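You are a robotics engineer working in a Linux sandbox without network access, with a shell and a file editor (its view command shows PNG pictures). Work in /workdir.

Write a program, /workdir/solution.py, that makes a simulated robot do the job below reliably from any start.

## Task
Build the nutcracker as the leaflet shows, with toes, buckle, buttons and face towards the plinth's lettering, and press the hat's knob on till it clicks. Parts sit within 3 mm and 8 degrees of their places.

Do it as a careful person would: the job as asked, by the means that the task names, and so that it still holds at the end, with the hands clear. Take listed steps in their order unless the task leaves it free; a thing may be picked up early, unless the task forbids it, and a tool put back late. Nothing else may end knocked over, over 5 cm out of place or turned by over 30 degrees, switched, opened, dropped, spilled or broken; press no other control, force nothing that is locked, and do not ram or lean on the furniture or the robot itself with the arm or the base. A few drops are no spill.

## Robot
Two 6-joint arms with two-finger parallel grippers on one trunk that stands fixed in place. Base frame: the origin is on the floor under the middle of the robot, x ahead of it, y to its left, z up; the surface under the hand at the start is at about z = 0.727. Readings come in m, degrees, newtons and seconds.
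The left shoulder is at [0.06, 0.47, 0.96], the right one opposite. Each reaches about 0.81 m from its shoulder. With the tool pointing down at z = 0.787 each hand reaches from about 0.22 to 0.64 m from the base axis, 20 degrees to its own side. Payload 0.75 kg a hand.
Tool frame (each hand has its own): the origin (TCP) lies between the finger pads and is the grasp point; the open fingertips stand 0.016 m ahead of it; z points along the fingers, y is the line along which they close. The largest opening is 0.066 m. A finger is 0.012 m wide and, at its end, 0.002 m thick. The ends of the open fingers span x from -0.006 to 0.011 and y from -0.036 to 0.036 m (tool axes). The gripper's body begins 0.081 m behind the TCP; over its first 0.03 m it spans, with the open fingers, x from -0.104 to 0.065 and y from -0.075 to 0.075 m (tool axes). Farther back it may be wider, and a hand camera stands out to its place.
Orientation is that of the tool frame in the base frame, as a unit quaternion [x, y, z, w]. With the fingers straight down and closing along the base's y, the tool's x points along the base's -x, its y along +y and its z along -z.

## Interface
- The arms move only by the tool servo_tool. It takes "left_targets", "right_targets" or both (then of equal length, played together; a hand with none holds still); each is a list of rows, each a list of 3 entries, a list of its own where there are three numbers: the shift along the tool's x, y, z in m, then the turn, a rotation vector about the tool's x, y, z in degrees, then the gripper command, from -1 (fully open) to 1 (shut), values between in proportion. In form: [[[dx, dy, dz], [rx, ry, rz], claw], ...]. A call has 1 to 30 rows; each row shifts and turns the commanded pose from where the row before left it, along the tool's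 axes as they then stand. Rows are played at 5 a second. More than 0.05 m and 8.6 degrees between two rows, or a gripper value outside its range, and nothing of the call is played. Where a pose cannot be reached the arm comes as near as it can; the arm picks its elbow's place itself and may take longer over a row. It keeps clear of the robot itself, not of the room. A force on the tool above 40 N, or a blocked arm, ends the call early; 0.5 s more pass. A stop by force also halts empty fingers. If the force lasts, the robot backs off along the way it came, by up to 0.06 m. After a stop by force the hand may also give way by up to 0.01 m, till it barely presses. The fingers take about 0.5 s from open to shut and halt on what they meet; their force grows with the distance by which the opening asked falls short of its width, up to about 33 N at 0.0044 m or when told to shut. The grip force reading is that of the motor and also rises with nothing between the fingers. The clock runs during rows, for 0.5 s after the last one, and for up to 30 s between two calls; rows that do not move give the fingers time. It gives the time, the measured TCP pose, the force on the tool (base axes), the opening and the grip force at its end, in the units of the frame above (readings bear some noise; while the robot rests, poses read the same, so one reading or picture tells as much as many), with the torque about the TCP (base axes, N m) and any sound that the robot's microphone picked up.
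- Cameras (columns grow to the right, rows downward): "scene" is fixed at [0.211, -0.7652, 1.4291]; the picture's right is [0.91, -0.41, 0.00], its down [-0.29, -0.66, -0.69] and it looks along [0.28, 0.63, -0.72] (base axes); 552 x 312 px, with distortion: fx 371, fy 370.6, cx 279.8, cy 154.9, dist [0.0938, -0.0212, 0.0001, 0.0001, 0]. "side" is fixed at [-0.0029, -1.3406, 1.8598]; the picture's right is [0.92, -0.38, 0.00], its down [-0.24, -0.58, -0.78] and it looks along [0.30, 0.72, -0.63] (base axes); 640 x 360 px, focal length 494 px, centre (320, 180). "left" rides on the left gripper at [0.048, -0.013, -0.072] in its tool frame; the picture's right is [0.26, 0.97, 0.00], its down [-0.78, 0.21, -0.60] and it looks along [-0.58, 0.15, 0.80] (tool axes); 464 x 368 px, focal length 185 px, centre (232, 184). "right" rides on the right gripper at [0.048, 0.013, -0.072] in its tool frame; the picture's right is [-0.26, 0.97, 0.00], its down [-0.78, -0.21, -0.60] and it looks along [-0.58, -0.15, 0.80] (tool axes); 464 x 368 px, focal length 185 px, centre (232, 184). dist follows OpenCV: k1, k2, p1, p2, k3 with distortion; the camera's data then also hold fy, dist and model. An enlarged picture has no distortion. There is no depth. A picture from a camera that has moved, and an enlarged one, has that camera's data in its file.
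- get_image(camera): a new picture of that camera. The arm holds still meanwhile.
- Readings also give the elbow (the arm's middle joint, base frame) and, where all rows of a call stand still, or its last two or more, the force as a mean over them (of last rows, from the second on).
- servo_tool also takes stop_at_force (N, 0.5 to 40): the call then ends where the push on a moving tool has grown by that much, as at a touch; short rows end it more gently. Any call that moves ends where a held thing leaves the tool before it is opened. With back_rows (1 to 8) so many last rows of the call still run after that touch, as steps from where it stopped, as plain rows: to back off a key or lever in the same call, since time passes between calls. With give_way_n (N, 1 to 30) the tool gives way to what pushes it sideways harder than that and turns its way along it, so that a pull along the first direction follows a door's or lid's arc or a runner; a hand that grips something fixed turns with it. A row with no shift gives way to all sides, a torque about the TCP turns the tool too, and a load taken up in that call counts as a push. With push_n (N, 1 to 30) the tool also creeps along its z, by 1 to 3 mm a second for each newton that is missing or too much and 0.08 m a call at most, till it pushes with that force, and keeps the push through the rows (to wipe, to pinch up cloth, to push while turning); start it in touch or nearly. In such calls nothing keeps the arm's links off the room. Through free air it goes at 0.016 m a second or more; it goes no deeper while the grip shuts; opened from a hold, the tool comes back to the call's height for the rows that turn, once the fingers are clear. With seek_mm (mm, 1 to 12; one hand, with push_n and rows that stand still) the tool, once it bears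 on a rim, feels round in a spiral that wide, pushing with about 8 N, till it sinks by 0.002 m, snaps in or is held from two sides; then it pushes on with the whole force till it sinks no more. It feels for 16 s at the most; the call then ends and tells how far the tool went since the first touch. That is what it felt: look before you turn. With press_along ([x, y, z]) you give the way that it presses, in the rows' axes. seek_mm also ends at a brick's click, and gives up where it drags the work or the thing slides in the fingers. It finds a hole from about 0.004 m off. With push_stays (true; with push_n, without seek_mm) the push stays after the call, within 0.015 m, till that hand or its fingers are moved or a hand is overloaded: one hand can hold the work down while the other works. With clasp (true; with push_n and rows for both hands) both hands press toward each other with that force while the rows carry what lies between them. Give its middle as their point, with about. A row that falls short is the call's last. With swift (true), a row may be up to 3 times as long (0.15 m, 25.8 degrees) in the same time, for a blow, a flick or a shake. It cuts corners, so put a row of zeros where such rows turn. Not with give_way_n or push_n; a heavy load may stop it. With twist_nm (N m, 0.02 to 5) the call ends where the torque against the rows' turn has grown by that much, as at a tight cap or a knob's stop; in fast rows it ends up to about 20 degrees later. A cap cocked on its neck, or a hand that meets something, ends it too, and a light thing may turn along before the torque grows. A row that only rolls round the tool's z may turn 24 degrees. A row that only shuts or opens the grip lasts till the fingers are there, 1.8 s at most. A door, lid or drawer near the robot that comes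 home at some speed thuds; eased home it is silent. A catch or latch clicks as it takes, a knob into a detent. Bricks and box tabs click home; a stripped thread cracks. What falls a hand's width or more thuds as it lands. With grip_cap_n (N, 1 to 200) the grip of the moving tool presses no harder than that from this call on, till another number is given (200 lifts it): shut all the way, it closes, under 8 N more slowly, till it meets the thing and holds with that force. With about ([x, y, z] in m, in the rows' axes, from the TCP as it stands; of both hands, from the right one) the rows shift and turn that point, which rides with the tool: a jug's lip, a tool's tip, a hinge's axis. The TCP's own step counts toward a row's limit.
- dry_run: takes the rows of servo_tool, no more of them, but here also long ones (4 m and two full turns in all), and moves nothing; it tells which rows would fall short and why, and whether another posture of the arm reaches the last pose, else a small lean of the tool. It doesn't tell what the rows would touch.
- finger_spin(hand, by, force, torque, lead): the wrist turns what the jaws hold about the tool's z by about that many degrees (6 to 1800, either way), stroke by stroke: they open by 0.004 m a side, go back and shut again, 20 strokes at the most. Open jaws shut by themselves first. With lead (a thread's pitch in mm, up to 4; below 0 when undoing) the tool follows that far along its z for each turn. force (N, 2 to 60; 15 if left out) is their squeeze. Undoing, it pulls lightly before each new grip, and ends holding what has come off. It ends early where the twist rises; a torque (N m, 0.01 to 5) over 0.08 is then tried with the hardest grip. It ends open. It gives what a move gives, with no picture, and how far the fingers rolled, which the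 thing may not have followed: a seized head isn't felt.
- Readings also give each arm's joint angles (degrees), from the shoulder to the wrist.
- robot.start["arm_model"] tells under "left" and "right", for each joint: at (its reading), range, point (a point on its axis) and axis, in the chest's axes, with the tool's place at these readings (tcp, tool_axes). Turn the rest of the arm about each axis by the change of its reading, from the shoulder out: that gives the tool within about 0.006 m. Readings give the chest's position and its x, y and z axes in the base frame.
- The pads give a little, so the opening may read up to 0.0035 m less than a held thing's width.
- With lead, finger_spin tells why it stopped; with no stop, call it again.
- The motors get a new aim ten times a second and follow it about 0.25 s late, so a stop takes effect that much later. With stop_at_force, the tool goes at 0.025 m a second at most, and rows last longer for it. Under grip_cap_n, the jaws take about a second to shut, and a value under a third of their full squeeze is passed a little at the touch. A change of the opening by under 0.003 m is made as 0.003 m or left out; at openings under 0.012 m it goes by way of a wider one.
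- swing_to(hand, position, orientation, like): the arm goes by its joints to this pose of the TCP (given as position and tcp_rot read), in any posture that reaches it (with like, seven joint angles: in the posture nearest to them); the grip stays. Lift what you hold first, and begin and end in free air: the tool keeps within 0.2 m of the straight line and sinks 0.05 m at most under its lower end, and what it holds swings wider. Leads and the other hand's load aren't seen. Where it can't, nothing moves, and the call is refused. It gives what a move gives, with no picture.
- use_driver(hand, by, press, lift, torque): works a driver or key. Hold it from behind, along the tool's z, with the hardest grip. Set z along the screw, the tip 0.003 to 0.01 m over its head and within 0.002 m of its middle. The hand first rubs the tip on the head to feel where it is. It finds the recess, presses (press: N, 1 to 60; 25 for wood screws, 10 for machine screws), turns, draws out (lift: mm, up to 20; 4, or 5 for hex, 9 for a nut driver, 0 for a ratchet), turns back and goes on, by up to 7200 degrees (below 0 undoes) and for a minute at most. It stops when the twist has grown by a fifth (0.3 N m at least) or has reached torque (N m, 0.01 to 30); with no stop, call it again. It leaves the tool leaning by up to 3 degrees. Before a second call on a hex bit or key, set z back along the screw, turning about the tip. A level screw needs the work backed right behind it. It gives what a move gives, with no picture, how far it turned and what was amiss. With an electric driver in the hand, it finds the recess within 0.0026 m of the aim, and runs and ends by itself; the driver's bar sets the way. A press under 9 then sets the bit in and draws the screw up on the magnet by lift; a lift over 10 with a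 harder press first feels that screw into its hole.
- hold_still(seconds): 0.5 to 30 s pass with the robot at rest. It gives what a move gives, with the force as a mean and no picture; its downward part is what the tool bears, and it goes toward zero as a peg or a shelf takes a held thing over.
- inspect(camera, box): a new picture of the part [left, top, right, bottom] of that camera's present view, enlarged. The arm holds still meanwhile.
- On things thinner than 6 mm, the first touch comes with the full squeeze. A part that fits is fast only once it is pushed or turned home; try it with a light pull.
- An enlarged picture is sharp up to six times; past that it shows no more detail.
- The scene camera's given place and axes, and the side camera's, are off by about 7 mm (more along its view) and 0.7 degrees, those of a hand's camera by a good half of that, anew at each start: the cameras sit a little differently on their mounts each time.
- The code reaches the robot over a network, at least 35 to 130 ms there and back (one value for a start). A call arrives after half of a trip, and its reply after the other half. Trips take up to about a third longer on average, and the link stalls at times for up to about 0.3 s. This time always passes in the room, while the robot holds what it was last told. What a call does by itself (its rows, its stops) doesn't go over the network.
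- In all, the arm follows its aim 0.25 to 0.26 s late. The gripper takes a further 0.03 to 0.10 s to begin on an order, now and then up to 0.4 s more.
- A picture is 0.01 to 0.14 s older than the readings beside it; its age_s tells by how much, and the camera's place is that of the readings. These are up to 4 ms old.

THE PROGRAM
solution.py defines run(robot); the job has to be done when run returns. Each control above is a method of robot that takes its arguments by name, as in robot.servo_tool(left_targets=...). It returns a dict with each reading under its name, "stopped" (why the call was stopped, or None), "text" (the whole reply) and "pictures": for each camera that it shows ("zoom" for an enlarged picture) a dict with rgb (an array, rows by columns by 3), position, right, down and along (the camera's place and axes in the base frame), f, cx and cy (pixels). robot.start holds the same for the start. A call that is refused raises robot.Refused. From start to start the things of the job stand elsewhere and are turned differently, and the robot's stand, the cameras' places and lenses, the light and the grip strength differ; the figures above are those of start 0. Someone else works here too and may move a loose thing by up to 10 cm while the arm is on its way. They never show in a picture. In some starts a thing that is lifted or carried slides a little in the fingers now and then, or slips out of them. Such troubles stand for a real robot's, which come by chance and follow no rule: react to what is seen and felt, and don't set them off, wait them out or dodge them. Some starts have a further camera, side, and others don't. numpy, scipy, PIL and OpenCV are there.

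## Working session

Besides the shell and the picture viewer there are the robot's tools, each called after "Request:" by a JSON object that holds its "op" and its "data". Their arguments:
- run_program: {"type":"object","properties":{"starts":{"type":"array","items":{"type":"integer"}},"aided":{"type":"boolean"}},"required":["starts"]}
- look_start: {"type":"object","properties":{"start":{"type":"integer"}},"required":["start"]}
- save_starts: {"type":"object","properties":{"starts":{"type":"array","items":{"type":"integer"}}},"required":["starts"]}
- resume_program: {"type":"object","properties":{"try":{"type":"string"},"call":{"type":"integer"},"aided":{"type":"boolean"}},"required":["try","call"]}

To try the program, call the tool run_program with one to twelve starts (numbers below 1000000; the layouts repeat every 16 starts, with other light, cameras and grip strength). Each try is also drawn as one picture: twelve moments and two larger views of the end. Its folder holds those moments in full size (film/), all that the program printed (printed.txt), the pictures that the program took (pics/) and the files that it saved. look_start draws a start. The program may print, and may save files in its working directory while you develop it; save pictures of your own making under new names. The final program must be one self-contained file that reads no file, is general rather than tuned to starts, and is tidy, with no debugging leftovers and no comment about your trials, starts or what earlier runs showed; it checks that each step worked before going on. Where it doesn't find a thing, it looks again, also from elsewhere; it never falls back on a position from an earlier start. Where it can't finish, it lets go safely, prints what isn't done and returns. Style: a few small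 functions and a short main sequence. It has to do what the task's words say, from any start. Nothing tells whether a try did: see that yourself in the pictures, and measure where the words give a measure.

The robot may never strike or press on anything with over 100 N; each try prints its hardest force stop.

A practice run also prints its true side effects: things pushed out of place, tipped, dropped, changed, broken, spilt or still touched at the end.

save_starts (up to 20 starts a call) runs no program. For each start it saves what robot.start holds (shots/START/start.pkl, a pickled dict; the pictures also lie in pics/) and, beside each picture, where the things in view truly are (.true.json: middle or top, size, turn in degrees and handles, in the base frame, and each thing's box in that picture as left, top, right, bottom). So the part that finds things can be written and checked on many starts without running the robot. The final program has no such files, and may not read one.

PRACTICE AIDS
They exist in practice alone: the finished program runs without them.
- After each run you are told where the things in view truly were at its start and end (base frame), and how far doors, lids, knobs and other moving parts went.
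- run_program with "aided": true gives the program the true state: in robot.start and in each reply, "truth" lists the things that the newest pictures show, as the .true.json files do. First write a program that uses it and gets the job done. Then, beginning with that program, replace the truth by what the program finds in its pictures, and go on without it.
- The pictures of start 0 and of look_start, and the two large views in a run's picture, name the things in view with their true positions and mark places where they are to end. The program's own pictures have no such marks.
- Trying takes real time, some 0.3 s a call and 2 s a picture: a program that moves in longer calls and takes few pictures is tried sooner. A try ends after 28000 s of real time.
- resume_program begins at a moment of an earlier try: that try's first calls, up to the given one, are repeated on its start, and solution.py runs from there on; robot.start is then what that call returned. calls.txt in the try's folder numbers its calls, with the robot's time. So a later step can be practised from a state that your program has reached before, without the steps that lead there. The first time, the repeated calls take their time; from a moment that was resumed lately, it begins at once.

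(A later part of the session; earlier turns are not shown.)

```bash
cd /workdir && ls && cmp solution.py tmp/solution_v4.py && echo same && wc -l src/*.py && cat src/h_finding.py
```

```text
P.pkl
P_old.pkl
__pycache__
build.py
dev.py
devrun.py
exp1.py
exp2.py
exp3.py
final.py
gather.py
kin.py
pics
pm.py
py
redo.py
resume.txt
runs
shots
simworld.py
solution.py
src
start0
tmp
truth.pkl
same
  177 src/a_geometry.py
   80 src/b_parts.py
  256 src/c_vision.py
  274 src/d_arm.py
  126 src/e_planning.py
  133 src/f_bench.py
   99 src/g_calibration.py
  288 src/h_finding.py
  201 src/i_handling.py
   88 src/j_main.py
 1722 total


# ---------------------------------------------------------------- finding things

RESTING = spread(10, 10, 3, 6, 6, 20)
LEVEL = spread(20, 20, 0.3, 0.1, 0.1, 5)
SURE, SEEN, STILL_THERE = 0.5, 0.27, 0.15  # the least ratings of a sure find, of any find, and of a thing where it was left


@functools.cache
def restings(kind):
    """The ways in which a part can rest with its middle over the origin, upright first, each in all its turns."""
    shape, ways = SHAPES[kind], []
    faces = ConvexHull(shape.corners - shape.middle).equations
    for down in [-Z, X] + [Z] * (kind != 'leg') + [-X, Y, -Y] * (kind in KEYED):
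        *down, depth = faces[(faces[:, :3] @ down / faces[:, 3]).argmin()]
        T = pose(Rotation.align_vectors(-Z, down)[0].as_matrix(), -depth * Z) @ pose(at=-shape.middle)
        ways.append(TURNS[::2 if kind in KEYED or abs(down[2]) < 0.9 else 36] @ T)
    return ways


def overlay(views, images, points, scene):
    """For each view, its image's values at a grid of points, masked where these are hidden."""
    layers = []
    for view, image in zip(views, images):
        (pixels, depth), seen = view.project(points), view.shows(points)
        seen[seen] = view.cast(scene, pixels[seen])[0] * depth[seen] < 1
        hidden = cv2.dilate(np.uint8(~seen), np.ones((5, 5)))
        values = np.atleast_3d(sample(image, pixels))
        layers.append(np.ma.array(values, mask=hidden[..., None] + 0 * values))
    return np.ma.stack(layers)


def find_work(bench, views):
    """Find the plinth again, with what is built on it."""
    before = bench.plinth.pose
    seen = search(views, bench.plinth, [bench.plinth] + bench.built, before @ spin(Z, np.arange(-30, 31, 10) * DEG),
                  grid(0.16, 6 * MM, (X, Y)), 5 * MM, LEVEL)
    found, bench.plinth.pose = bench.plinth.pose, before
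    trace('work', seen, fmt(offset(before, found)[:3] * 1000))  #DEV
    if seen < SEEN:
        raise Trouble('the plinth is not to be seen')
    bench.shift_work(found @ inv(before))


def find_furnishings(bench, views):
    """Find the board under the plinth and the leaflet behind it, in a picture of the table as from above."""
    level = bench.plinth.pose[2, 3] - 6 * MM
    points = np.array(block(range(1000, 100, -3), range(750, -750, -3), (level / MM,))).reshape(300, 500, 3) * MM
    rgb = np.ma.median(overlay(views, [view.smooth for view in views], points, [STAND]), 0)
    warmth = np.ma.log((rgb[..., 0] + 10) / (rgb[..., 2] + 10))
    woody = np.interp(warmth.data - np.percentile(warmth.compressed(), 85), (-0.4, -0.05), (0, 1))
    woody = woody[tuple(ndimage.distance_transform_edt(warmth.mask, return_indices=True)[1])][..., None]
    rgb = woody * PAINTS['table'] + (1 - woody) * PAINTS['grey']
    above = View(dict(rgb=rgb, f=1 / MM, cx=250, cy=150), Body(None, pose(-np.c_[Y, X, Z], (0.55, 0, level + 3))))
    board, lip = bench.board, Body(slab('grey', (-210, 210), (0, 100), (0, 10), 5), None)
    search([above], board, [board, bench.table], pose(at=bench.plinth.pose[:3, 3]) @ spin(Z, np.arange(-180, 0, 4) * DEG),
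           grid(0.18, 12 * MM, (X, Y)), 10 * MM, LEVEL)
    priors = {board: (board.pose, LEVEL), **{view.eye: (view.eye.expected, spread(1.5, 0.3)) for view in views}}
    fit(views, [board, bench.plinth], [board, bench.table, bench.plinth] + bench.built, priors, 6 * MM)
    behind = [board.pose @ pose(Z * turn * DEG, (x, 0.3, -12 * MM)) for turn in range(-40, 41, 5) for x in (-0.22, 0, 0.22)]
    seen = search([above], lip, [lip, bench.table], behind, grid(0.17, 12 * MM, (X, Y)), 10 * MM, LEVEL)
    trace('furnishings', above, board, lip, seen)  #DEV
    if seen < SEEN:
        raise Trouble('the leaflet is not to be seen')
    bench.fixtures = [STAND, Body(LEAFLET, lip.pose)]


def bumps(bench, views):
    """Points on and around the board at which the views agree that something small stands out, the plainest first."""
    points = np.array(block(range(-520, 521, 4), range(-240, 301, 4), (6,))).reshape(261, -1, 3) * MM
    points, solid = apply(bench.board.pose, points), [bench.plinth] + bench.fixtures + bench.built
    points[room(points, [bench.plinth]) < 0] += 30 * MM * Z
    blobs = [cv2.blur(sum(cv2.cornerMinEigenVal(colour, 21) for colour in cv2.split(view.smooth)), (11, 11))
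             for view in views]
    layers = np.ma.log(overlay(views, blobs, points, solid)[..., 0] / 3e-5 + 1)
    strength = ndimage.gaussian_filter((layers.sum(0) / (layers.count(0) + 0.5)).filled(0), 2)
    strength -= 0.7 * ndimage.grey_opening(strength, 32)
    trace('bump', strength)  #DEV
    peaks = (strength == ndimage.maximum_filter(strength, 7)) & (strength > 0.7)
    return points[peaks][np.argsort(-strength[peaks])][:45]


def clear_views(bench, views, point):
    """The pieces around a point of the views that show it from near and from aside."""
    def hindrance(view):
        near = point + grid(20 * MM, 20 * MM) + 20 * MM * Z
        pixels, depth = view.project(near)
        hidden = (view.cast(bench.scene()[2:], pixels)[0] * depth > 1) | ~view.shows(near)
        return depth.mean() + hidden.mean() + 0.4 * unit(view.eye.pose[:3, 3] - point)[2] ** 6

    return [view.around(point, 0.11) for view in sorted(views, key=hindrance)[:3] if view.shows(point)]


def strokes(colours):
    """Where the side of the head, unrolled to half mm by degrees, has dark lines or spots."""
    light = tones(colours)[..., 0]
    return np.minimum((ndimage.grey_closing(light, (13, 1)) - light) / 0.25, 1)


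def face_merits(views, head, scene):
    """How well a head's face, turned on by each whole degree, suits the dark strokes that the views show on it."""
    side, painted = wrapped(*np.meshgrid(np.arange(-180, 180), np.arange(80) / 2)) * MM, np.full((80, 360, 3), 200, np.uint8)
    for paint, corners in FACE:
        cv2.fillPoly(painted, [np.int32(np.round(corners * (1, 2) + (180, 0)))], PAINTS[paint])
    points, evidence = apply(head.pose, side), np.zeros(side.shape[:2])
    for view in views:
        pixels, depth = view.project(points)
        facing = (unit(apply(inv(head.pose), view.eye.pose[:3, 3]) - side) * unit(side * [1, 1, 0])).sum(-1)
        seen = view.shows(points) & (facing > 0.4)
        seen[seen] = view.cast(scene, pixels[seen])[0] * (depth[seen] - 2 * MM) < 1
        evidence += seen * facing * (strokes(sample(view.smooth, pixels)) - 0.3)
    return np.fft.irfft(np.fft.rfft(evidence) * np.fft.rfft(strokes(painted)).conj()).sum(0) / strokes(painted).sum()


def likely_turns(views, part, scene):
    """The turns about its own axis that are worth trying on a part, the likeliest first."""
    if part.name != 'head':
        return TURNS[::2 if part.name in KEYED else 36]
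    merits = face_merits(views, part, scene) - np.interp(range(360), (0, 20, 180, 340, 360), (0, 0.02, 0.03, 0.02, 0))
    trace('face', merits)  #DEV
    return spin(Z, merits.argmax() * DEG) @ TURNS[np.roll(merits, -merits.argmax())[::10] > merits.max() - 0.05]


def orient(views, part, scene, eyes=()):
    """Fit a part again in its likely turns about its own axis, and end for end if it lies; rates the fit."""
    poses = np.empty((0, 4, 4))
    for part.pose in [part.pose] + [part.pose @ part.shape.end_for_end] * bool(abs(part.pose[2, 2]) < 0.7):
        shift, _ = next(sweep(views, [part], scene, grid(12 * MM, MM, [part.pose[:3, 2]]), 1.2 * MM))
        part.pose = pose(at=shift) @ part.pose
        poses = np.vstack([poses, part.pose @ likely_turns(views, part, scene)])
    gaps = clearance(carried(poses, part.shape.balls), [body for body in scene if body is not part], 0.0)
    return search(views, part, scene, poses[gaps > gaps.max() - 5 * MM], grid(4.5 * MM, 1.5 * MM), 1.2 * MM, RESTING, eyes)


def plausibility(bench, part):
    """1, or less for a part that would be upside down, or sunk in the table, the board or the plinth."""
    ground = [bench.board, bench.table]
    sunk = room(part.corners, ground + [bench.plinth] * (part.name != 'drum')) < -3 * MM
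    afloat = np.interp(room(part.middle, ground) / part.shape.half.min(), (0.2, 0.5), (0, 1))
    return (1 - sunk.mean()) ** 2 * afloat * (0.8 if part.pose[2, 2] < -0.9 else 1)


def try_kind(bench, views, point, kind, upright, instead_of=None, spares=2):
    """A part of that kind, upright or not, as it best explains the views near a point; and how well it does."""
    part, place = Body(SHAPES[kind], None, kind), pose(at=point - 6 * MM * Z)
    scene = [body for body in bench.scene(instead_of) if room(point, [body]) < 0.08] + [part]
    size, (standing, *others) = part.shape.radius, restings(kind)
    shifts = grid((40 if instead_of else 12) * MM + 0.45 * size, 2.5 * MM + 0.06 * size, (X, Y))
    off_board = shifts[room(point + shifts - 12 * MM * Z, [bench.board]) > -5.5 * MM]
    shifts = np.vstack([shifts, off_board - 6 * MM * Z, off_board - 12 * MM * Z])
    local = apply(inv(bench.board.pose), point)
    for axis in np.flatnonzero(np.abs(np.abs(local) - BOARD.half)[:2] < size):
        others.append(spin(np.cross(Z, bench.board.pose[:3, axis]), np.sign(local[axis]) * 20 * DEG) @ standing)
    poses = place @ (standing if upright else np.vstack(others))
    rating = search(views, part, scene, poses, shifts, 1.5 * MM + 0.04 * size, RESTING, spares=spares)
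    rating = orient(views, part, scene) if rating > SEEN else rating
    core = apply(part.pose, part.shape.balls[:, :3]) * 0.7 + part.middle * 0.3
    shown = sum(np.mean(view.shows(core) & (view.cast(scene, view.project(core)[0])[2] == len(scene) - 1)) for view in views)
    return rating * plausibility(bench, part) * min(shown / 1.2, 1), part


def best_kit(bench, found, least):
    """The best rated of the found parts, as many of each kind as are not built in yet, and the kinds that lack."""
    parts, lacking = [], collections.Counter(step[0] for step in STEPS[len(bench.built):])
    found = [(rating * 0.8 ** sum(name == part.name and norm(place - part.middle) < 20 * MM for name, place in bench.refuted), part)
             for rating, part in found]
    for rating, part in best_first(found):
        if rating > least and lacking[part.name] and room(part.middle, parts) > 0.6 * part.shape.half.min():
            parts.append(part)
            lacking[part.name] -= 1
    return parts, list(+lacking)


def find_parts(bench, views, found, spares):
    """Add what the views show of the parts that still lack, with ratings, to those found."""
    bench.loose, (kind, base, seat, _) = [], bench.step
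    point = apply(base.pose @ seat, 8 * MM * Z)
    found += [try_kind(bench, clear_views(bench, views, point), point, kind, upright) for upright in (True, False)]
    points = bumps(bench, views)
    for upright, (rank, point) in itertools.product((True, False), enumerate(points)):
        sure, lacking = best_kit(bench, found, np.interp(rank, (10, 24), (SURE, 0.8 * SURE)))
        if lacking and room(point, sure) > 8 * MM:
            pieces = clear_views(bench, views, point)
            found += [try_kind(bench, pieces, point, kind, upright, spares=spares) for kind in lacking]
    bench.loose, lacking = best_kit(bench, found, SEEN)
    bench.suspects = [Body(SHAPES[kind], pose(at=point)) for kind in lacking for point in points[:20]
                      if room(point, bench.loose) > 8 * MM]
    trace('survey', bench, views, found)  #DEV


def survey(bench, views):
    """Find the work, the board, the leaflet and the loose parts in views of the whole table; in doubt, look again."""
    found = []
    for again in (False, True, True):
        views = bench.tour() if again else views
        find_work(bench, views)
        find_furnishings(bench, views)
        find_parts(bench, views, found, 12 if again else 2)
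        if again or not best_kit(bench, found, SEEN)[1]:
            for part in bench.loose[len(best_kit(bench, found, SURE)[0]):]:
                with contextlib.suppress(Trouble):
                    examine(bench, part)
                    found.append((1.0, part))
        if not best_kit(bench, found, SURE)[1]:
            break


def telling_view(bench, part, views, margin=35 * MM):
    """A close view of a part, by either arm and from a new side, that best tells its pose from a rival one."""
    rival, others = Body(part.shape, (part.rivals or [part.pose @ spin(Z, np.pi)])[0]), bench.scene(part)
    sides = [unit(view.eye.pose[:3, 3] - part.middle) for view in views]

    def merit(arm, joints):
        view = arm.preview(joints)
        pixel, depth = view.project(part.middle)
        pixels = pixel + grid(1, 0.07, (X, Y))[:, :2] * part.shape.radius * view.f / depth
        (_, paint, which), (_, other_paint, _) = (view.cast([body] + others, pixels) for body in (part, rival))
        novelty = min([1] + [norm(unit(view.eye.pose[:3, 3] - part.middle) - side) for side in sides])
        return ((paint != other_paint).sum() + 0.1 * (which == 0).sum()) * novelty / (depth + 0.1)

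    options = [(arm, joints) for arm in bench.arms
               for joints in close_viewpoints(arm, part.corners, bench.scene() + bench.other(arm).bodies(PARK))]
    if not options:
        raise Trouble(f'no camera can face the {part.name}')
    arm, joints = max(options, key=lambda option: merit(*option))
    bench.travel(bench.other(arm), PARK)
    bench.travel(arm, joints)
    return bench.shoot(arm).close_up(part.corners, margin)


def locate(bench, part, views):
    """Measure a loose part in close views, even if it has rolled or fallen over."""
    before, point = part.pose, np.r_[part.middle[:2], max(bench.board.pose[2, 3], part.corners[:, 2].min()) + 6 * MM]
    search(views, part, bench.scene(), [part.pose], grid(14 * MM, 2 * MM), 2 * MM, RESTING)
    seen = orient(views, part, bench.scene(), [view.eye for view in views[1:]]) * plausibility(bench, part)
    if seen < 2 * SEEN:
        for rating, other in [try_kind(bench, views, point, part.name, upright, part) for upright in (True, False)]:
            trace('other', seen, rating)  #DEV
            if rating > seen + 0.1:
                seen, part.pose, part.rivals = rating, other.pose, other.rivals
    trace('observe', 'examine', views, bench.scene(), [part], [before], [seen])  #DEV
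    if seen < SEEN:
        part.pose = before
        bench.refuted.append((part.name, part.middle))
        raise Trouble(f'the {part.name} is not where it was seen')


def countersink(bench, view, leg):
    """How plainly a view shows the countersink round the bore in a leg's foot; below 0 where it shows a bare bore."""
    fit([view], [leg], bench.scene(), {leg: (leg.pose, spread(1, 1))}, 1.5 * MM)
    pixels, depth = view.project(apply(leg.pose, np.multiply.outer((3.9 * MM, 4.5 * MM), TURNS[:, :3, 0])))
    colours = sample(view.smooth, pixels)
    telling = (view.cast(bench.scene(), pixels[1])[0] * (depth[1] - MM) < 1) & (colours.min((0, 2)) < 245)
    step = ndimage.uniform_filter1d(np.subtract(*tones(colours)[..., 0]) * telling, 5, mode='wrap')
    facing = unit(leg.pose[:3, 3] - view.eye.pose[:3, 3]) @ leg.pose[:3, 2]
    trace('ring', facing, telling, step, view, pixels)  #DEV
    return max(facing - 0.3, 0) * telling @ (np.minimum(np.abs(step), 0.06) - 0.018)


def find_foot(bench, leg):
    """Settle which end of a lying leg is its foot."""
    views, ends, votes = [], (leg.pose, leg.pose @ leg.shape.end_for_end), np.zeros(2)
    while len(views) < 4 and np.ptp(votes) < 0.25:
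        views.append(telling_view(bench, leg, views, 0))
        for end, leg.pose in enumerate(ends):
            votes[end] += countersink(bench, views[-1], leg)
        leg.pose, leg.rivals = ends[votes.argmax()], [ends[1 - votes.argmax()]]
    trace('votes', fmt(votes, 2))  #DEV


def in_doubt(bench, part, views):
    if part.name == 'head':
        return face_merits(views, part, bench.scene())[0] < 0.15
    return part.rivals and part.name != 'leg'


def examine(bench, part):
    """Look closely at a loose part from new sides till its pose is beyond doubt; gives the arm that faces it."""
    for arm in bench.arms:
        arm.opening = OPEN
    views = [telling_view(bench, part, [])]
    while len(views) < 2 or len(views) < 4 and in_doubt(bench, part, views):
        views.append(telling_view(bench, part, views))
        locate(bench, part, views)
    if part.name == 'leg' and abs(part.pose[2, 2]) < 0.7:
        find_foot(bench, part)
    return views[-1].eye.arm
```

```bash
cd /workdir && cat src/f_bench.py src/j_main.py && cat src/c_vision.py
```

```text
# ---------------------------------------------------------------- the bench and what is known of it

TABLE = slab('table', (0, 1200), (-1200, 1200), (-60, -12))
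STAND = Body(Shape(1000, ('none', block((-200, 179), (-700, 700), (800, 836)) + block((-200, 165), (-700, 700), (772,))),
                   *[disc('none', 85, 836, 1000, at=(60, 470 * s)) for s in SIDES]), pose())
UNSEEN = Body(Shape(1000, ('none', block((100, 1000), (-1000, 1000), (0, 830))),
                    ('none', block((660, 1000), (-1000, 1000), (0, 1010)))), pose())


class Bench:
    """The two arms and the things before them."""

    def __init__(self, robot):
        self.arms = [Arm(robot, side) for side in ('left', 'right')]
        self.plinth, self.board = Body(PLINTH, pose(at=0.74 * Z), 'plinth'), Body(BOARD, pose(), 'board')
        self.fixtures, self.loose, self.built, self.steps = [STAND, UNSEEN], [], [], list(STEPS)
        self.refuted = []  # the kinds and places of finds that a close look did not bear out
        self.suspects = []  # stand-ins where a part that was not found could be

    @property
    def table(self):
        return Body(TABLE, pose(at=self.plinth.pose[2, 3] * Z))

    @property
    def step(self):
        """The leaflet's next step: the kind of part, what it goes on, its seat there and how far it slides down."""
        kind, on, seat, entry = self.steps[len(self.built)]
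        base = next(body for body in [self.plinth] + self.built if body.name == on)
        return kind, base, pose(at=np.array(seat) * MM), entry * MM

    def reopen(self, part):
        """Make the step of a built-in part the next one again, so that it is checked and, if need be, done anew."""
        self.steps.insert(len(self.built) - 1, self.steps.pop(self.built.index(part)))
        self.built.remove(part)
        self.loose.append(part)

    def shift_work(self, shift):
        for body in [self.plinth] + self.built:
            body.pose = shift @ body.pose

    def scene(self, *without):
        bodies = [self.table, self.board, self.plinth] + self.fixtures + self.loose + self.built
        return [body for body in bodies if body not in without]

    def other(self, arm):
        return self.arms[arm is self.arms[0]]

    def obstacles(self, arm, ahead=()):
        """What an arm has to keep clear of; the other arm counts as it stands and at the tool poses ahead of it."""
        other = self.other(arm)
        postures = [other.joints, *map(other.inverse, ahead)]
        return self.scene(arm.held) + [body for joints in postures for body in other.bodies(joints)]

    def travel(self, arm, joints):
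        if joints is PARK and np.abs(joints - arm.joints).max() < 3 * DEG:
            return
        for stop in route(arm, joints, self.obstacles(arm)):
            arm.move(stop, pace=0.35 if arm.held else 1, learning=0)
        arm.anchor()

    def shoot(self, arm):
        other = self.other(arm)
        return Shot(arm, other.bodies(other.joints))

    def tour(self):
        """Views of the whole table, by one arm after the other."""
        views = []
        for arm in self.arms:
            self.travel(self.other(arm), PARK)
            arm.opening = OPEN
            postures = TOUR + RANDOM.uniform(-3, 3, TOUR.shape) * DEG
            for joints in postures[clearance(arm.balls(postures, OPEN), self.obstacles(arm)) > 25 * MM]:
                self.travel(arm, joints)
                views.append(self.shoot(arm).panorama())
        return views

    def face(self, arm, bodies, points, known, ahead=()):
        """Shoot the points from where the arm's camera adds most to what the known views tell of the bodies."""
        scene, others, obstacles = self.scene(), self.shoot(arm).in_the_way, self.obstacles(arm, ahead)
        so_far = [sum((4 * Outline(view, body, scene).information() for view in known), spread(2, 6)) for body in bodies]

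        def doubt(joints):
            view = arm.preview(joints, others)
            total = sum(np.diag(inv(weight + Outline(view, body, scene).information())) @ np.repeat([1, body.shape.radius ** 2], 3)
                        for body, weight in zip(bodies, so_far))
            return total * (1 + 0.05 * norm(joints - arm.joints))

        postures = close_viewpoints(arm, points, obstacles)
        if not postures:
            raise Trouble(f'the {arm.side} camera cannot face the {bodies[0].name}')
        self.travel(arm, min(postures, key=doubt))
        return self.shoot(arm)

    def free_spots(self, part):
        """The freest place in each of twelve fields of the board, the handiest first."""
        middles, spots = block(range(-250, 251, 100), (-65, 65), (0,)), []
        for field in apply(self.board.pose, np.array(middles)[:, None] * MM + grid(60 * MM, 10 * MM, (X, Y))):
            free = np.minimum(room(field + 10 * MM * Z, self.scene(part)[2:] + self.suspects), part.shape.radius + 50 * MM)
            merit = free - 0.2 * norm(field[:, :2] - (0.35, 0), axis=1)
            spots.append((-merit.max(), *field[merit.argmax()]))
        return np.array(sorted(spots))[:, 1:]

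    def stands(self, part):
        """Poses in which a part can stand on the board."""
        return np.vstack([pose(at=spot) @ TURNS for spot in self.free_spots(part)])

    def plan(self, part, seat=None, entry=0):
        """The next carry of a part toward its seat, or else a free place: arm, grasp, width, place, whether the last."""
        def options(places, any_turn, lift=LIFT):
            return [each for T in places for each in stations(self.arms, part.name, T, any_turn, lift, self.scene(part))]

        spots, round_part, rests = [pose(at=spot) for spot in self.free_spots(part)], part.name not in KEYED, []
        sunk = min(room(part.corners, [self.board, self.table]).min(), 0)
        (_, clear), (_, grazing) = options([raised(part.pose, play - sunk) for play in (0, 2.5 * MM)], False)
        start = np.minimum(clear, grazing + 20)
        goals = options(spots[:4], True) if seat is None else options([seat], round_part, entry + HOVER)
        best = cheapest_carry(start, goals, rests)
        if best[0] > 5:
            rests += options(spots, True)
            best = cheapest_carry(start, goals, rests)
        if best[0] > 11 and part.pose[2, 2] < 0.3:
            ways = [pose(at=-np.r_[part.middle[:2], part.corners[:, 2].min()]) @ part.pose]
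            ways += [turns[0] for turns in restings(part.name)[1::3] if part.pose[2, 2] < -0.3]
            rests += options([spot @ turn @ way for spot in spots[:5] for turn in TURNS[::4] for way in ways], round_part)
            best = cheapest_carry(start, goals, rests)
        cost, (arm, *grasp), place, home = best
        if not np.isfinite(cost):
            raise Trouble(f'no grasp takes the {part.name} to its place')
        poses, widths, _ = grasps(part.name)
        trace('plan', part.name, cost, arm, grasp, home)  #DEV
        return self.arms[arm], poses[tuple(grasp)], widths[tuple(grasp)], place, home


# ---------------------------------------------------------------- the job

def set_aside(bench, part):
    """Bring a part to a free place on the board."""
    examine(bench, part)
    arm, grasp, width, place, _ = bench.plan(part)
    take(bench, arm, part, grasp, width)
    put_down(bench, arm, place)


def add_part(bench):
    """Do the leaflet's next step, if need be by way of places on the board where the part is gripped anew."""
    kind, base, seat, entry = bench.step
    parts = [part for part in bench.loose if part.name == kind]
    if not parts:
        raise Trouble(f'no {kind} is to be seen')
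    part = min(parts, key=lambda part: norm(part.middle - apply(base.pose @ seat, part.shape.middle)))
    for carries in range(7):
        if sits(bench, examine(bench, part), part):
            break
        arm, grasp, width, place, last = bench.plan(part, base.pose @ seat, entry)
        take(bench, arm, part, grasp, width)
        if last:
            mount(bench, arm, base, inv(base.pose) @ place, entry)
        else:
            put_down(bench, arm, place)
        if kind not in KEYED and sits(bench, arm, part):
            break
    else:
        raise Trouble(f'the {kind} keeps ending up badly')
    bench.loose.remove(part)
    bench.built.append(part)
    if carries and kind == 'boot' and part is not bench.built[0]:  # fitting one boot can turn the other
        bench.reopen(bench.built[0])


def clear_hands(bench):
    """Put down whatever is held and take both hands away."""
    for arm in sorted(bench.arms, key=lambda arm: arm.held is not None):
        if arm.held:
            lift_clear(bench, arm)
            put_down(bench, arm)
        elif clearance(arm.balls(arm.joints, arm.opening), bench.scene()) < 15 * MM:
            back_off(arm)
        bench.travel(arm, PARK)


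def recover(bench, repeated):
    """Clear the hands and look over the table again; after repeated trouble, have the last step checked anew."""
    clear_hands(bench)
    survey(bench, bench.tour())
    if repeated and bench.built:
        bench.reopen(bench.built[-1])


def prepare(bench, views):
    """Find everything, and fetch the parts that lean on the robot's stand before they slide under it."""
    survey(bench, views)
    for part in [part for part in bench.loose if room(part.corners, [STAND]).min() < 8 * MM]:
        set_aside(bench, part)


def build(bench):
    """Work through the leaflet, giving each step up to six tries."""
    troubles, get_ready = collections.Counter(), functools.partial(prepare, bench, calibrate(bench))
    while troubles[len(bench.built)] < 6:
        try:
            get_ready()
            while len(bench.built) < len(STEPS):
                add_part(bench)
            return
        except Trouble as trouble:
            print(f'Trouble: {trouble}.')
            troubles[len(bench.built)] += 1
            get_ready = functools.partial(recover, bench, troubles[len(bench.built)] > 2)


def run(robot):
    bench = Bench(robot)
    for stage in (build, clear_hands, clear_hands):
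        try:
            stage(bench)
        except (Trouble, robot.Refused) as trouble:
            print(f'Stopped: {trouble}.')
    left = [step[0] for step in STEPS[len(bench.built):]]
    print(f'Not fitted: {", ".join(left)}.' if left else 'The nutcracker is built and its knob has clicked.')


# ---------------------------------------------------------------- measuring poses in pictures

BY_JOINTS = spread(0.3, 0.06)  # how well a calibrated arm tells where its camera is
TONES = np.array([[0.3, 0.5, 0.2], [1.0, -1.0, 0.0], [0.4, 0.4, -0.8]], np.float32)


def tones(rgb):
    """Lightness, redness and yellowness on a log scale, on which shade changes little but the first."""
    return np.log(np.asarray(rgb, np.float32) + 40) @ TONES.T


PAINT_TONES = tones(list(PAINTS.values()))
TRUST = np.array([dict(none=0, pale=0.4, wood=0.6, gold=0.6, green=0.6).get(paint, 0.9) for paint in PAINTS])  # glare bleaches some


def sample(image, pixels):
    pixels = np.clip(pixels, -9, 9999).astype(np.float32)
    return cv2.remap(image, pixels, None, cv2.INTER_LINEAR, None, cv2.BORDER_REPLICATE).astype(np.float32)


def join(first, second, axis):
    """Two pictures as one, the brighter dimmed to match the other along their seam."""
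    gain = np.median((first.take(-1, axis) + 1.0) / (second.take(0, axis) + 1.0))
    return np.uint8(np.concatenate([first / max(gain, 1), second * min(gain, 1.0)], axis))


def camera_pose(picture):
    axes = np.c_[picture['right'], picture['down'], picture['along']]
    return pose(Rotation.from_matrix(axes).as_matrix(), picture['position'])


class View:
    """A picture, with the camera (eye) that took it."""

    def __init__(self, picture, eye):
        self.rgb, self.eye, self.f = picture['rgb'], eye, picture['f']
        self.centre = np.array([picture['cx'], picture['cy']]) - 0.5
        self.size = np.array(self.rgb.shape[1::-1])
        self.smooth = cv2.GaussianBlur(np.asarray(self.rgb, np.uint8), (0, 0), 0.7)

    def through(self, eye):
        """This view with another eye."""
        view = copy.copy(self)
        view.eye = eye
        return view

    def around(self, point, radius):
        """The piece of this view within a radius of a point."""
        pixel, depth = self.project(point)
        low, high = (np.clip(pixel + side * radius * self.f / depth, 0, self.size).astype(int) for side in SIDES)
        cx, cy = self.centre + 0.5 - low
        return View(dict(rgb=self.rgb[low[1]:high[1], low[0]:high[0]], f=self.f, cx=cx, cy=cy), self.eye)

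    @functools.lru_cache(8)
    def blurred(self, pixels):
        return tones(cv2.GaussianBlur(self.smooth, (0, 0), pixels / 2))

    def project(self, points):
        local = (points - self.eye.pose[:3, 3]) @ self.eye.pose[:3, :3]
        depth = np.maximum(local[..., 2:], 1e-4)
        return self.f * local[..., :2] / depth + self.centre, depth[..., 0]

    def rays(self, pixels):
        return np.c_[(pixels - self.centre) / self.f, np.ones(len(pixels))] @ self.eye.pose[:3, :3].T

    def cast(self, bodies, pixels):
        return cast(bodies + getattr(self.eye, 'blockers', []), self.eye.pose[:3, 3], self.rays(pixels))

    def shows(self, points, margin=4):
        pixels = self.project(points)[0]
        return ((pixels > margin) & (pixels < self.size - margin)).all(-1)


class Outline:
    """The edges of a body that a view should show, and the steps in colour found across each of them."""

    def __init__(self, view, body, scene, spacing=0.0):
        self.view, self.body, shape = view, body, body.shape
        sight = apply(inv(body.pose), view.eye.pose[:3, 3]) - shape.points
        left, right = (shape.left * sight).sum(1) > 0, (shape.right * sight).sum(1) > 0
        pixels, depth = view.project(apply(body.pose, shape.points))
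        inside = ((pixels > 3) & (pixels < view.size - 4)).all(1)
        index = np.flatnonzero(inside & ((left != right) | (shape.sharp & left)))
        self.scale = view.f / depth[index].mean() if len(index) else 0
        index = index[np.unique((pixels[index] // max(2, spacing * self.scale)) @ [1, 1000], return_index=True)[1]]
        pixels, depth = pixels[index], depth[index]
        along = unit(view.project(apply(body.pose, shape.points[index] + 1e-4 * shape.tangents[index]))[0] - pixels)
        across = along[:, ::-1] * [1, -1]
        sides = view.cast(scene, np.vstack([pixels - 0.4 * across, pixels + 0.4 * across]))
        near, paint, _ = (side.reshape(2, -1) for side in sides)
        seen = near.min(0) * (depth * (1 - 1 / view.f) - 0.1 * MM) < 1
        self.index, self.along, self.across, self.paint = index[seen], along[seen], across[seen], paint[:, seen]
        self.points = shape.points[self.index]
        self.plainness = np.clip(norm(PAINT_TONES[self.paint[1]] - PAINT_TONES[self.paint[0]], axis=1) / 0.3, 0.15, 1)

    def search(self, reach):
        """Rate every place within reach (pixels) across each edge point as the place of that edge."""
        self.start = self.view.project(apply(self.body.pose, self.points))[0]
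        steps = np.arange(-reach - 2, reach + 3)
        line = self.start[:, None] + steps[:, None] * self.across[:, None]
        colours = sum(sample(self.view.smooth, line + k * self.along[:, None]) for k in (-1.2, 0, 1.2)) / 3
        strength = norm(colours[:, 2:] - colours[:, :-2], axis=2)
        before, here, after = strength[:, :-2], strength[:, 1:-1], strength[:, 2:]
        self.places = steps[2:-2] + np.clip(0.5 * (after - before) / (np.abs(2 * here - before - after) + 1e-6), -1, 1)
        tone = tones(colours)
        self.merit = ((here >= before) & (here > after)) * self.rate(tone[:, 4:] - tone[:, :-4])

    def rate(self, change):
        """How well steps in tone across the edge points suit the paints on their two sides, from 0 to 1."""
        wanted = PAINT_TONES[self.paint[1]] - PAINT_TONES[self.paint[0]]
        wanted[:, 0] *= np.where((np.abs(wanted[:, 0]) > 0.6) | (self.paint == PAINT['black']).any(0), 0.6, 0.1)
        agreement = (change @ wanted[..., None])[..., 0] / (norm(wanted, axis=1)[:, None] ** 2 + 0.01)
        trust = np.minimum(norm(wanted, axis=1) / 0.2, TRUST[self.paint].min(0))[:, None]
        contrast = change ** 2 @ np.ones(3, np.float32)
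        return contrast / (contrast + 0.08 ** 2) * (1 - trust + trust * np.clip(3 * agreement, 0, 1))

    def score(self, world, blur):
        """How well the edges suit the picture, blurred by that length, at each of many placings (point, placing)."""
        step, pixels = max(1, round(blur * self.scale)), self.view.project(world)[0]
        sides = [sample(self.view.blurred(step), pixels + k * step * self.across[:, None]) for k in (-1, 1)]
        return self.rate(0.4 * (sides[1] - sides[0])).sum(0)

    def match(self, width):
        """For each point at the present poses: how many pixels off its best edge lies, and how good that is."""
        pixels = self.view.project(apply(self.body.pose, self.points))[0]
        misses = self.places - ((pixels - self.start) * self.across).sum(1)[:, None]
        rating = self.merit * np.exp(-0.5 * (misses / width) ** 2)
        best = np.arange(len(pixels)), rating.argmax(1)
        return misses[best], rating[best]

    def slopes(self):
        """How the points move across their edges with a step of the body, and with one of the eye."""
        T, eye, world = self.body.pose, self.view.eye.pose, apply(self.body.pose, self.points)
        pixels, depth = self.view.project(world)
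        shift = np.c_[self.view.f * self.across, -((pixels - self.view.centre) * self.across).sum(1)] / depth[:, None]
        shift = shift @ eye[:3, :3].T
        turn = np.cross(world - T[:3, 3], shift)
        rounded = np.abs(turn @ T[:3, 2]) < 0.17 * norm(self.points[:, :2], axis=1) * norm(shift, axis=1)
        turn -= np.outer(turn @ T[:3, 2] * rounded, T[:3, 2])
        return np.c_[shift, turn], -np.c_[shift, np.cross(world - eye[:3, 3], shift)]

    def information(self):
        """The weight matrix that these edges promise for the body's pose."""
        slopes = self.slopes()[0]
        return (slopes.T * 5 * self.plainness) @ slopes


def solve(outlines, priors, widths):
    """Move the bodies and eyes in priors ({body: (pose, weight matrix)}) till the outlines fit; gives the covariance."""
    slot = {body: slice(6 * i, 6 * i + 6) for i, body in enumerate(priors)}
    for width in widths:
        H, g = np.zeros((6 * len(slot),) * 2), np.zeros(6 * len(slot))
        for body, (T, weight) in priors.items():
            H[slot[body], slot[body]], g[slot[body]] = weight, weight @ offset(body.pose, T)
        for outline in outlines:
            pixels = max(0.8, width * outline.scale)
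            miss, weight = outline.match(pixels)
            J = np.zeros((len(miss), len(g)))
            for body, slopes in zip((outline.body, outline.view.eye), outline.slopes()):
                if body in slot:
                    J[:, slot[body]] = slopes
            weighted = J.T * weight / pixels ** 2
            H, g = H + weighted @ J, g + weighted @ miss
        step = np.linalg.solve(H, g)
        for body in priors:
            body.pose = moved(body.pose, step[slot[body]])
    return inv(H)


def outlines_of(views, bodies, scene, reach):
    outlines = [Outline(view, body, scene) for view in views for body in bodies]
    outlines = [outline for outline in outlines if len(outline.points) > 3]
    for outline in outlines:
        outline.search(int(np.clip(2 * reach * outline.scale, 3, 60)))
    return outlines


def grid(reach, step, axes=(X, Y, Z)):
    """Shifts along the axes, one step apart, out to reach."""
    line = np.arange(-round(reach / step), round(reach / step) + 1) * step
    shifts = np.array(list(itertools.product(line, repeat=len(axes)))) @ np.array(axes)
    return shifts[norm(shifts, axis=1) < 1.05 * reach]


def sweep(views, bodies, scene, shifts, blur):
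    """Of the given shifts of the bodies, distinct ones that suit the views, the best first, each with its score."""
    total, count = -norm(shifts, axis=1), 10
    for outline in (Outline(view, body, scene, 2 * blur) for view in views for body in bodies):
        if len(outline.points):
            total += outline.score(apply(outline.body.pose, outline.points)[:, None] + shifts, blur)
            count += len(outline.points)
    while len(shifts):
        yield shifts[total.argmax()], total.max() / count
        distinct = norm(shifts - shifts[total.argmax()], axis=1) > 3 * blur
        shifts, total = shifts[distinct], total[distinct]


def fit(views, bodies, scene, priors, reach):
    """Fit the bodies' edges to the views, from poses that are off by up to about reach."""
    while True:
        outlines = outlines_of(views, bodies, scene, reach)
        covariance = solve(outlines, priors, reach * np.geomspace(1, 0.25, 6))
        if reach < 0.6 * MM:
            return outlines, covariance
        reach /= 3


def support(outlines, body):
    """The share of a body's edges that the pictures bear out."""
    its = [outline for outline in outlines if outline.body is body]
    return sum(each.match(1.0)[1] @ each.plainness for each in its) / (sum(each.plainness.sum() for each in its) + 8)


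def likeness(views, body, scene):
    """How well the colours within a body's outline suit its paints, from 0 to 1."""
    ratings = [0]
    for view in views:
        corners = np.clip(view.project(body.corners)[0], 0, view.size - 1)
        pixels = np.dstack(np.meshgrid(*np.linspace(corners.min(0), corners.max(0), 24).T)).reshape(-1, 2)
        _, paint, which = view.cast(scene, pixels)
        wanted = PAINT_TONES[paint]
        leeway = [0.65, 0.09, 0.09] + np.outer(norm(wanted[:, 1:], axis=1), [0, 0.3, 0.3])
        colours = sample(view.smooth, pixels[None])[0]
        off, grey = tones(colours) - wanted, paint == PAINT['grey']
        if grey.sum() > 20:  # the board around the body shows the tint of the light
            off -= np.clip(np.median(off[grey], 0), -0.15, 0.15) * [0, 0.8, 0.8]
        alike, glare = np.exp(-0.5 * norm(off / leeway, axis=1) ** 2), colours[:, 0] > 230
        ratings += list(np.maximum(alike, 0.5 * glare)[which == scene.index(body)])
    return np.mean(ratings)


def best_first(rated):
    return sorted(rated, key=lambda entry: -entry[0])


def search(views, body, scene, poses, shifts, blur, weight, eyes=(), spares=2):
    """Fit a body, and the given eyes for the while, from the best of some poses swept over the shifts; rates the fit."""
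    swept, fitted, eyes = [], [], {eye: (eye.pose, BY_JOINTS) for eye in eyes}
    for body.pose in poses:
        for credit, (shift, score) in zip([1] + [0.9] * spares, sweep(views, [body], scene, shifts, blur)):
            swept.append((score, credit, pose(at=shift) @ body.pose))
    firsts, runners_up = ([entry for entry in best_first(swept) if entry[1] == credit] for credit in (1, 0.9))
    for _, credit, body.pose in [(0, 1, poses[0])] + firsts[:4] + runners_up[:spares]:
        outlines, _ = fit(views, [body], scene, {body: (body.pose, weight), **eyes}, 2 * blur)
        edges = sum(outline.plainness.sum() for outline in outlines)
        fitted.append((credit * support(outlines, body) * likeness(views, body, scene) ** 0.5, edges, body.pose))
        for eye in eyes:
            eye.pose = eyes[eye][0]
    par = max(rating for rating, *_ in fitted) / 2
    merit, best, body.pose = best_first(((rating - par) * edges, rating, T) for rating, edges, T in fitted)[0]
    body.rivals = [T for rating, edges, T in fitted
                   if (rating - par) * edges > 0.88 * merit and norm(offset(body.pose, T)[3:]) > 12 * DEG]
    trace('search', body, fitted)  #DEV
    return best
```

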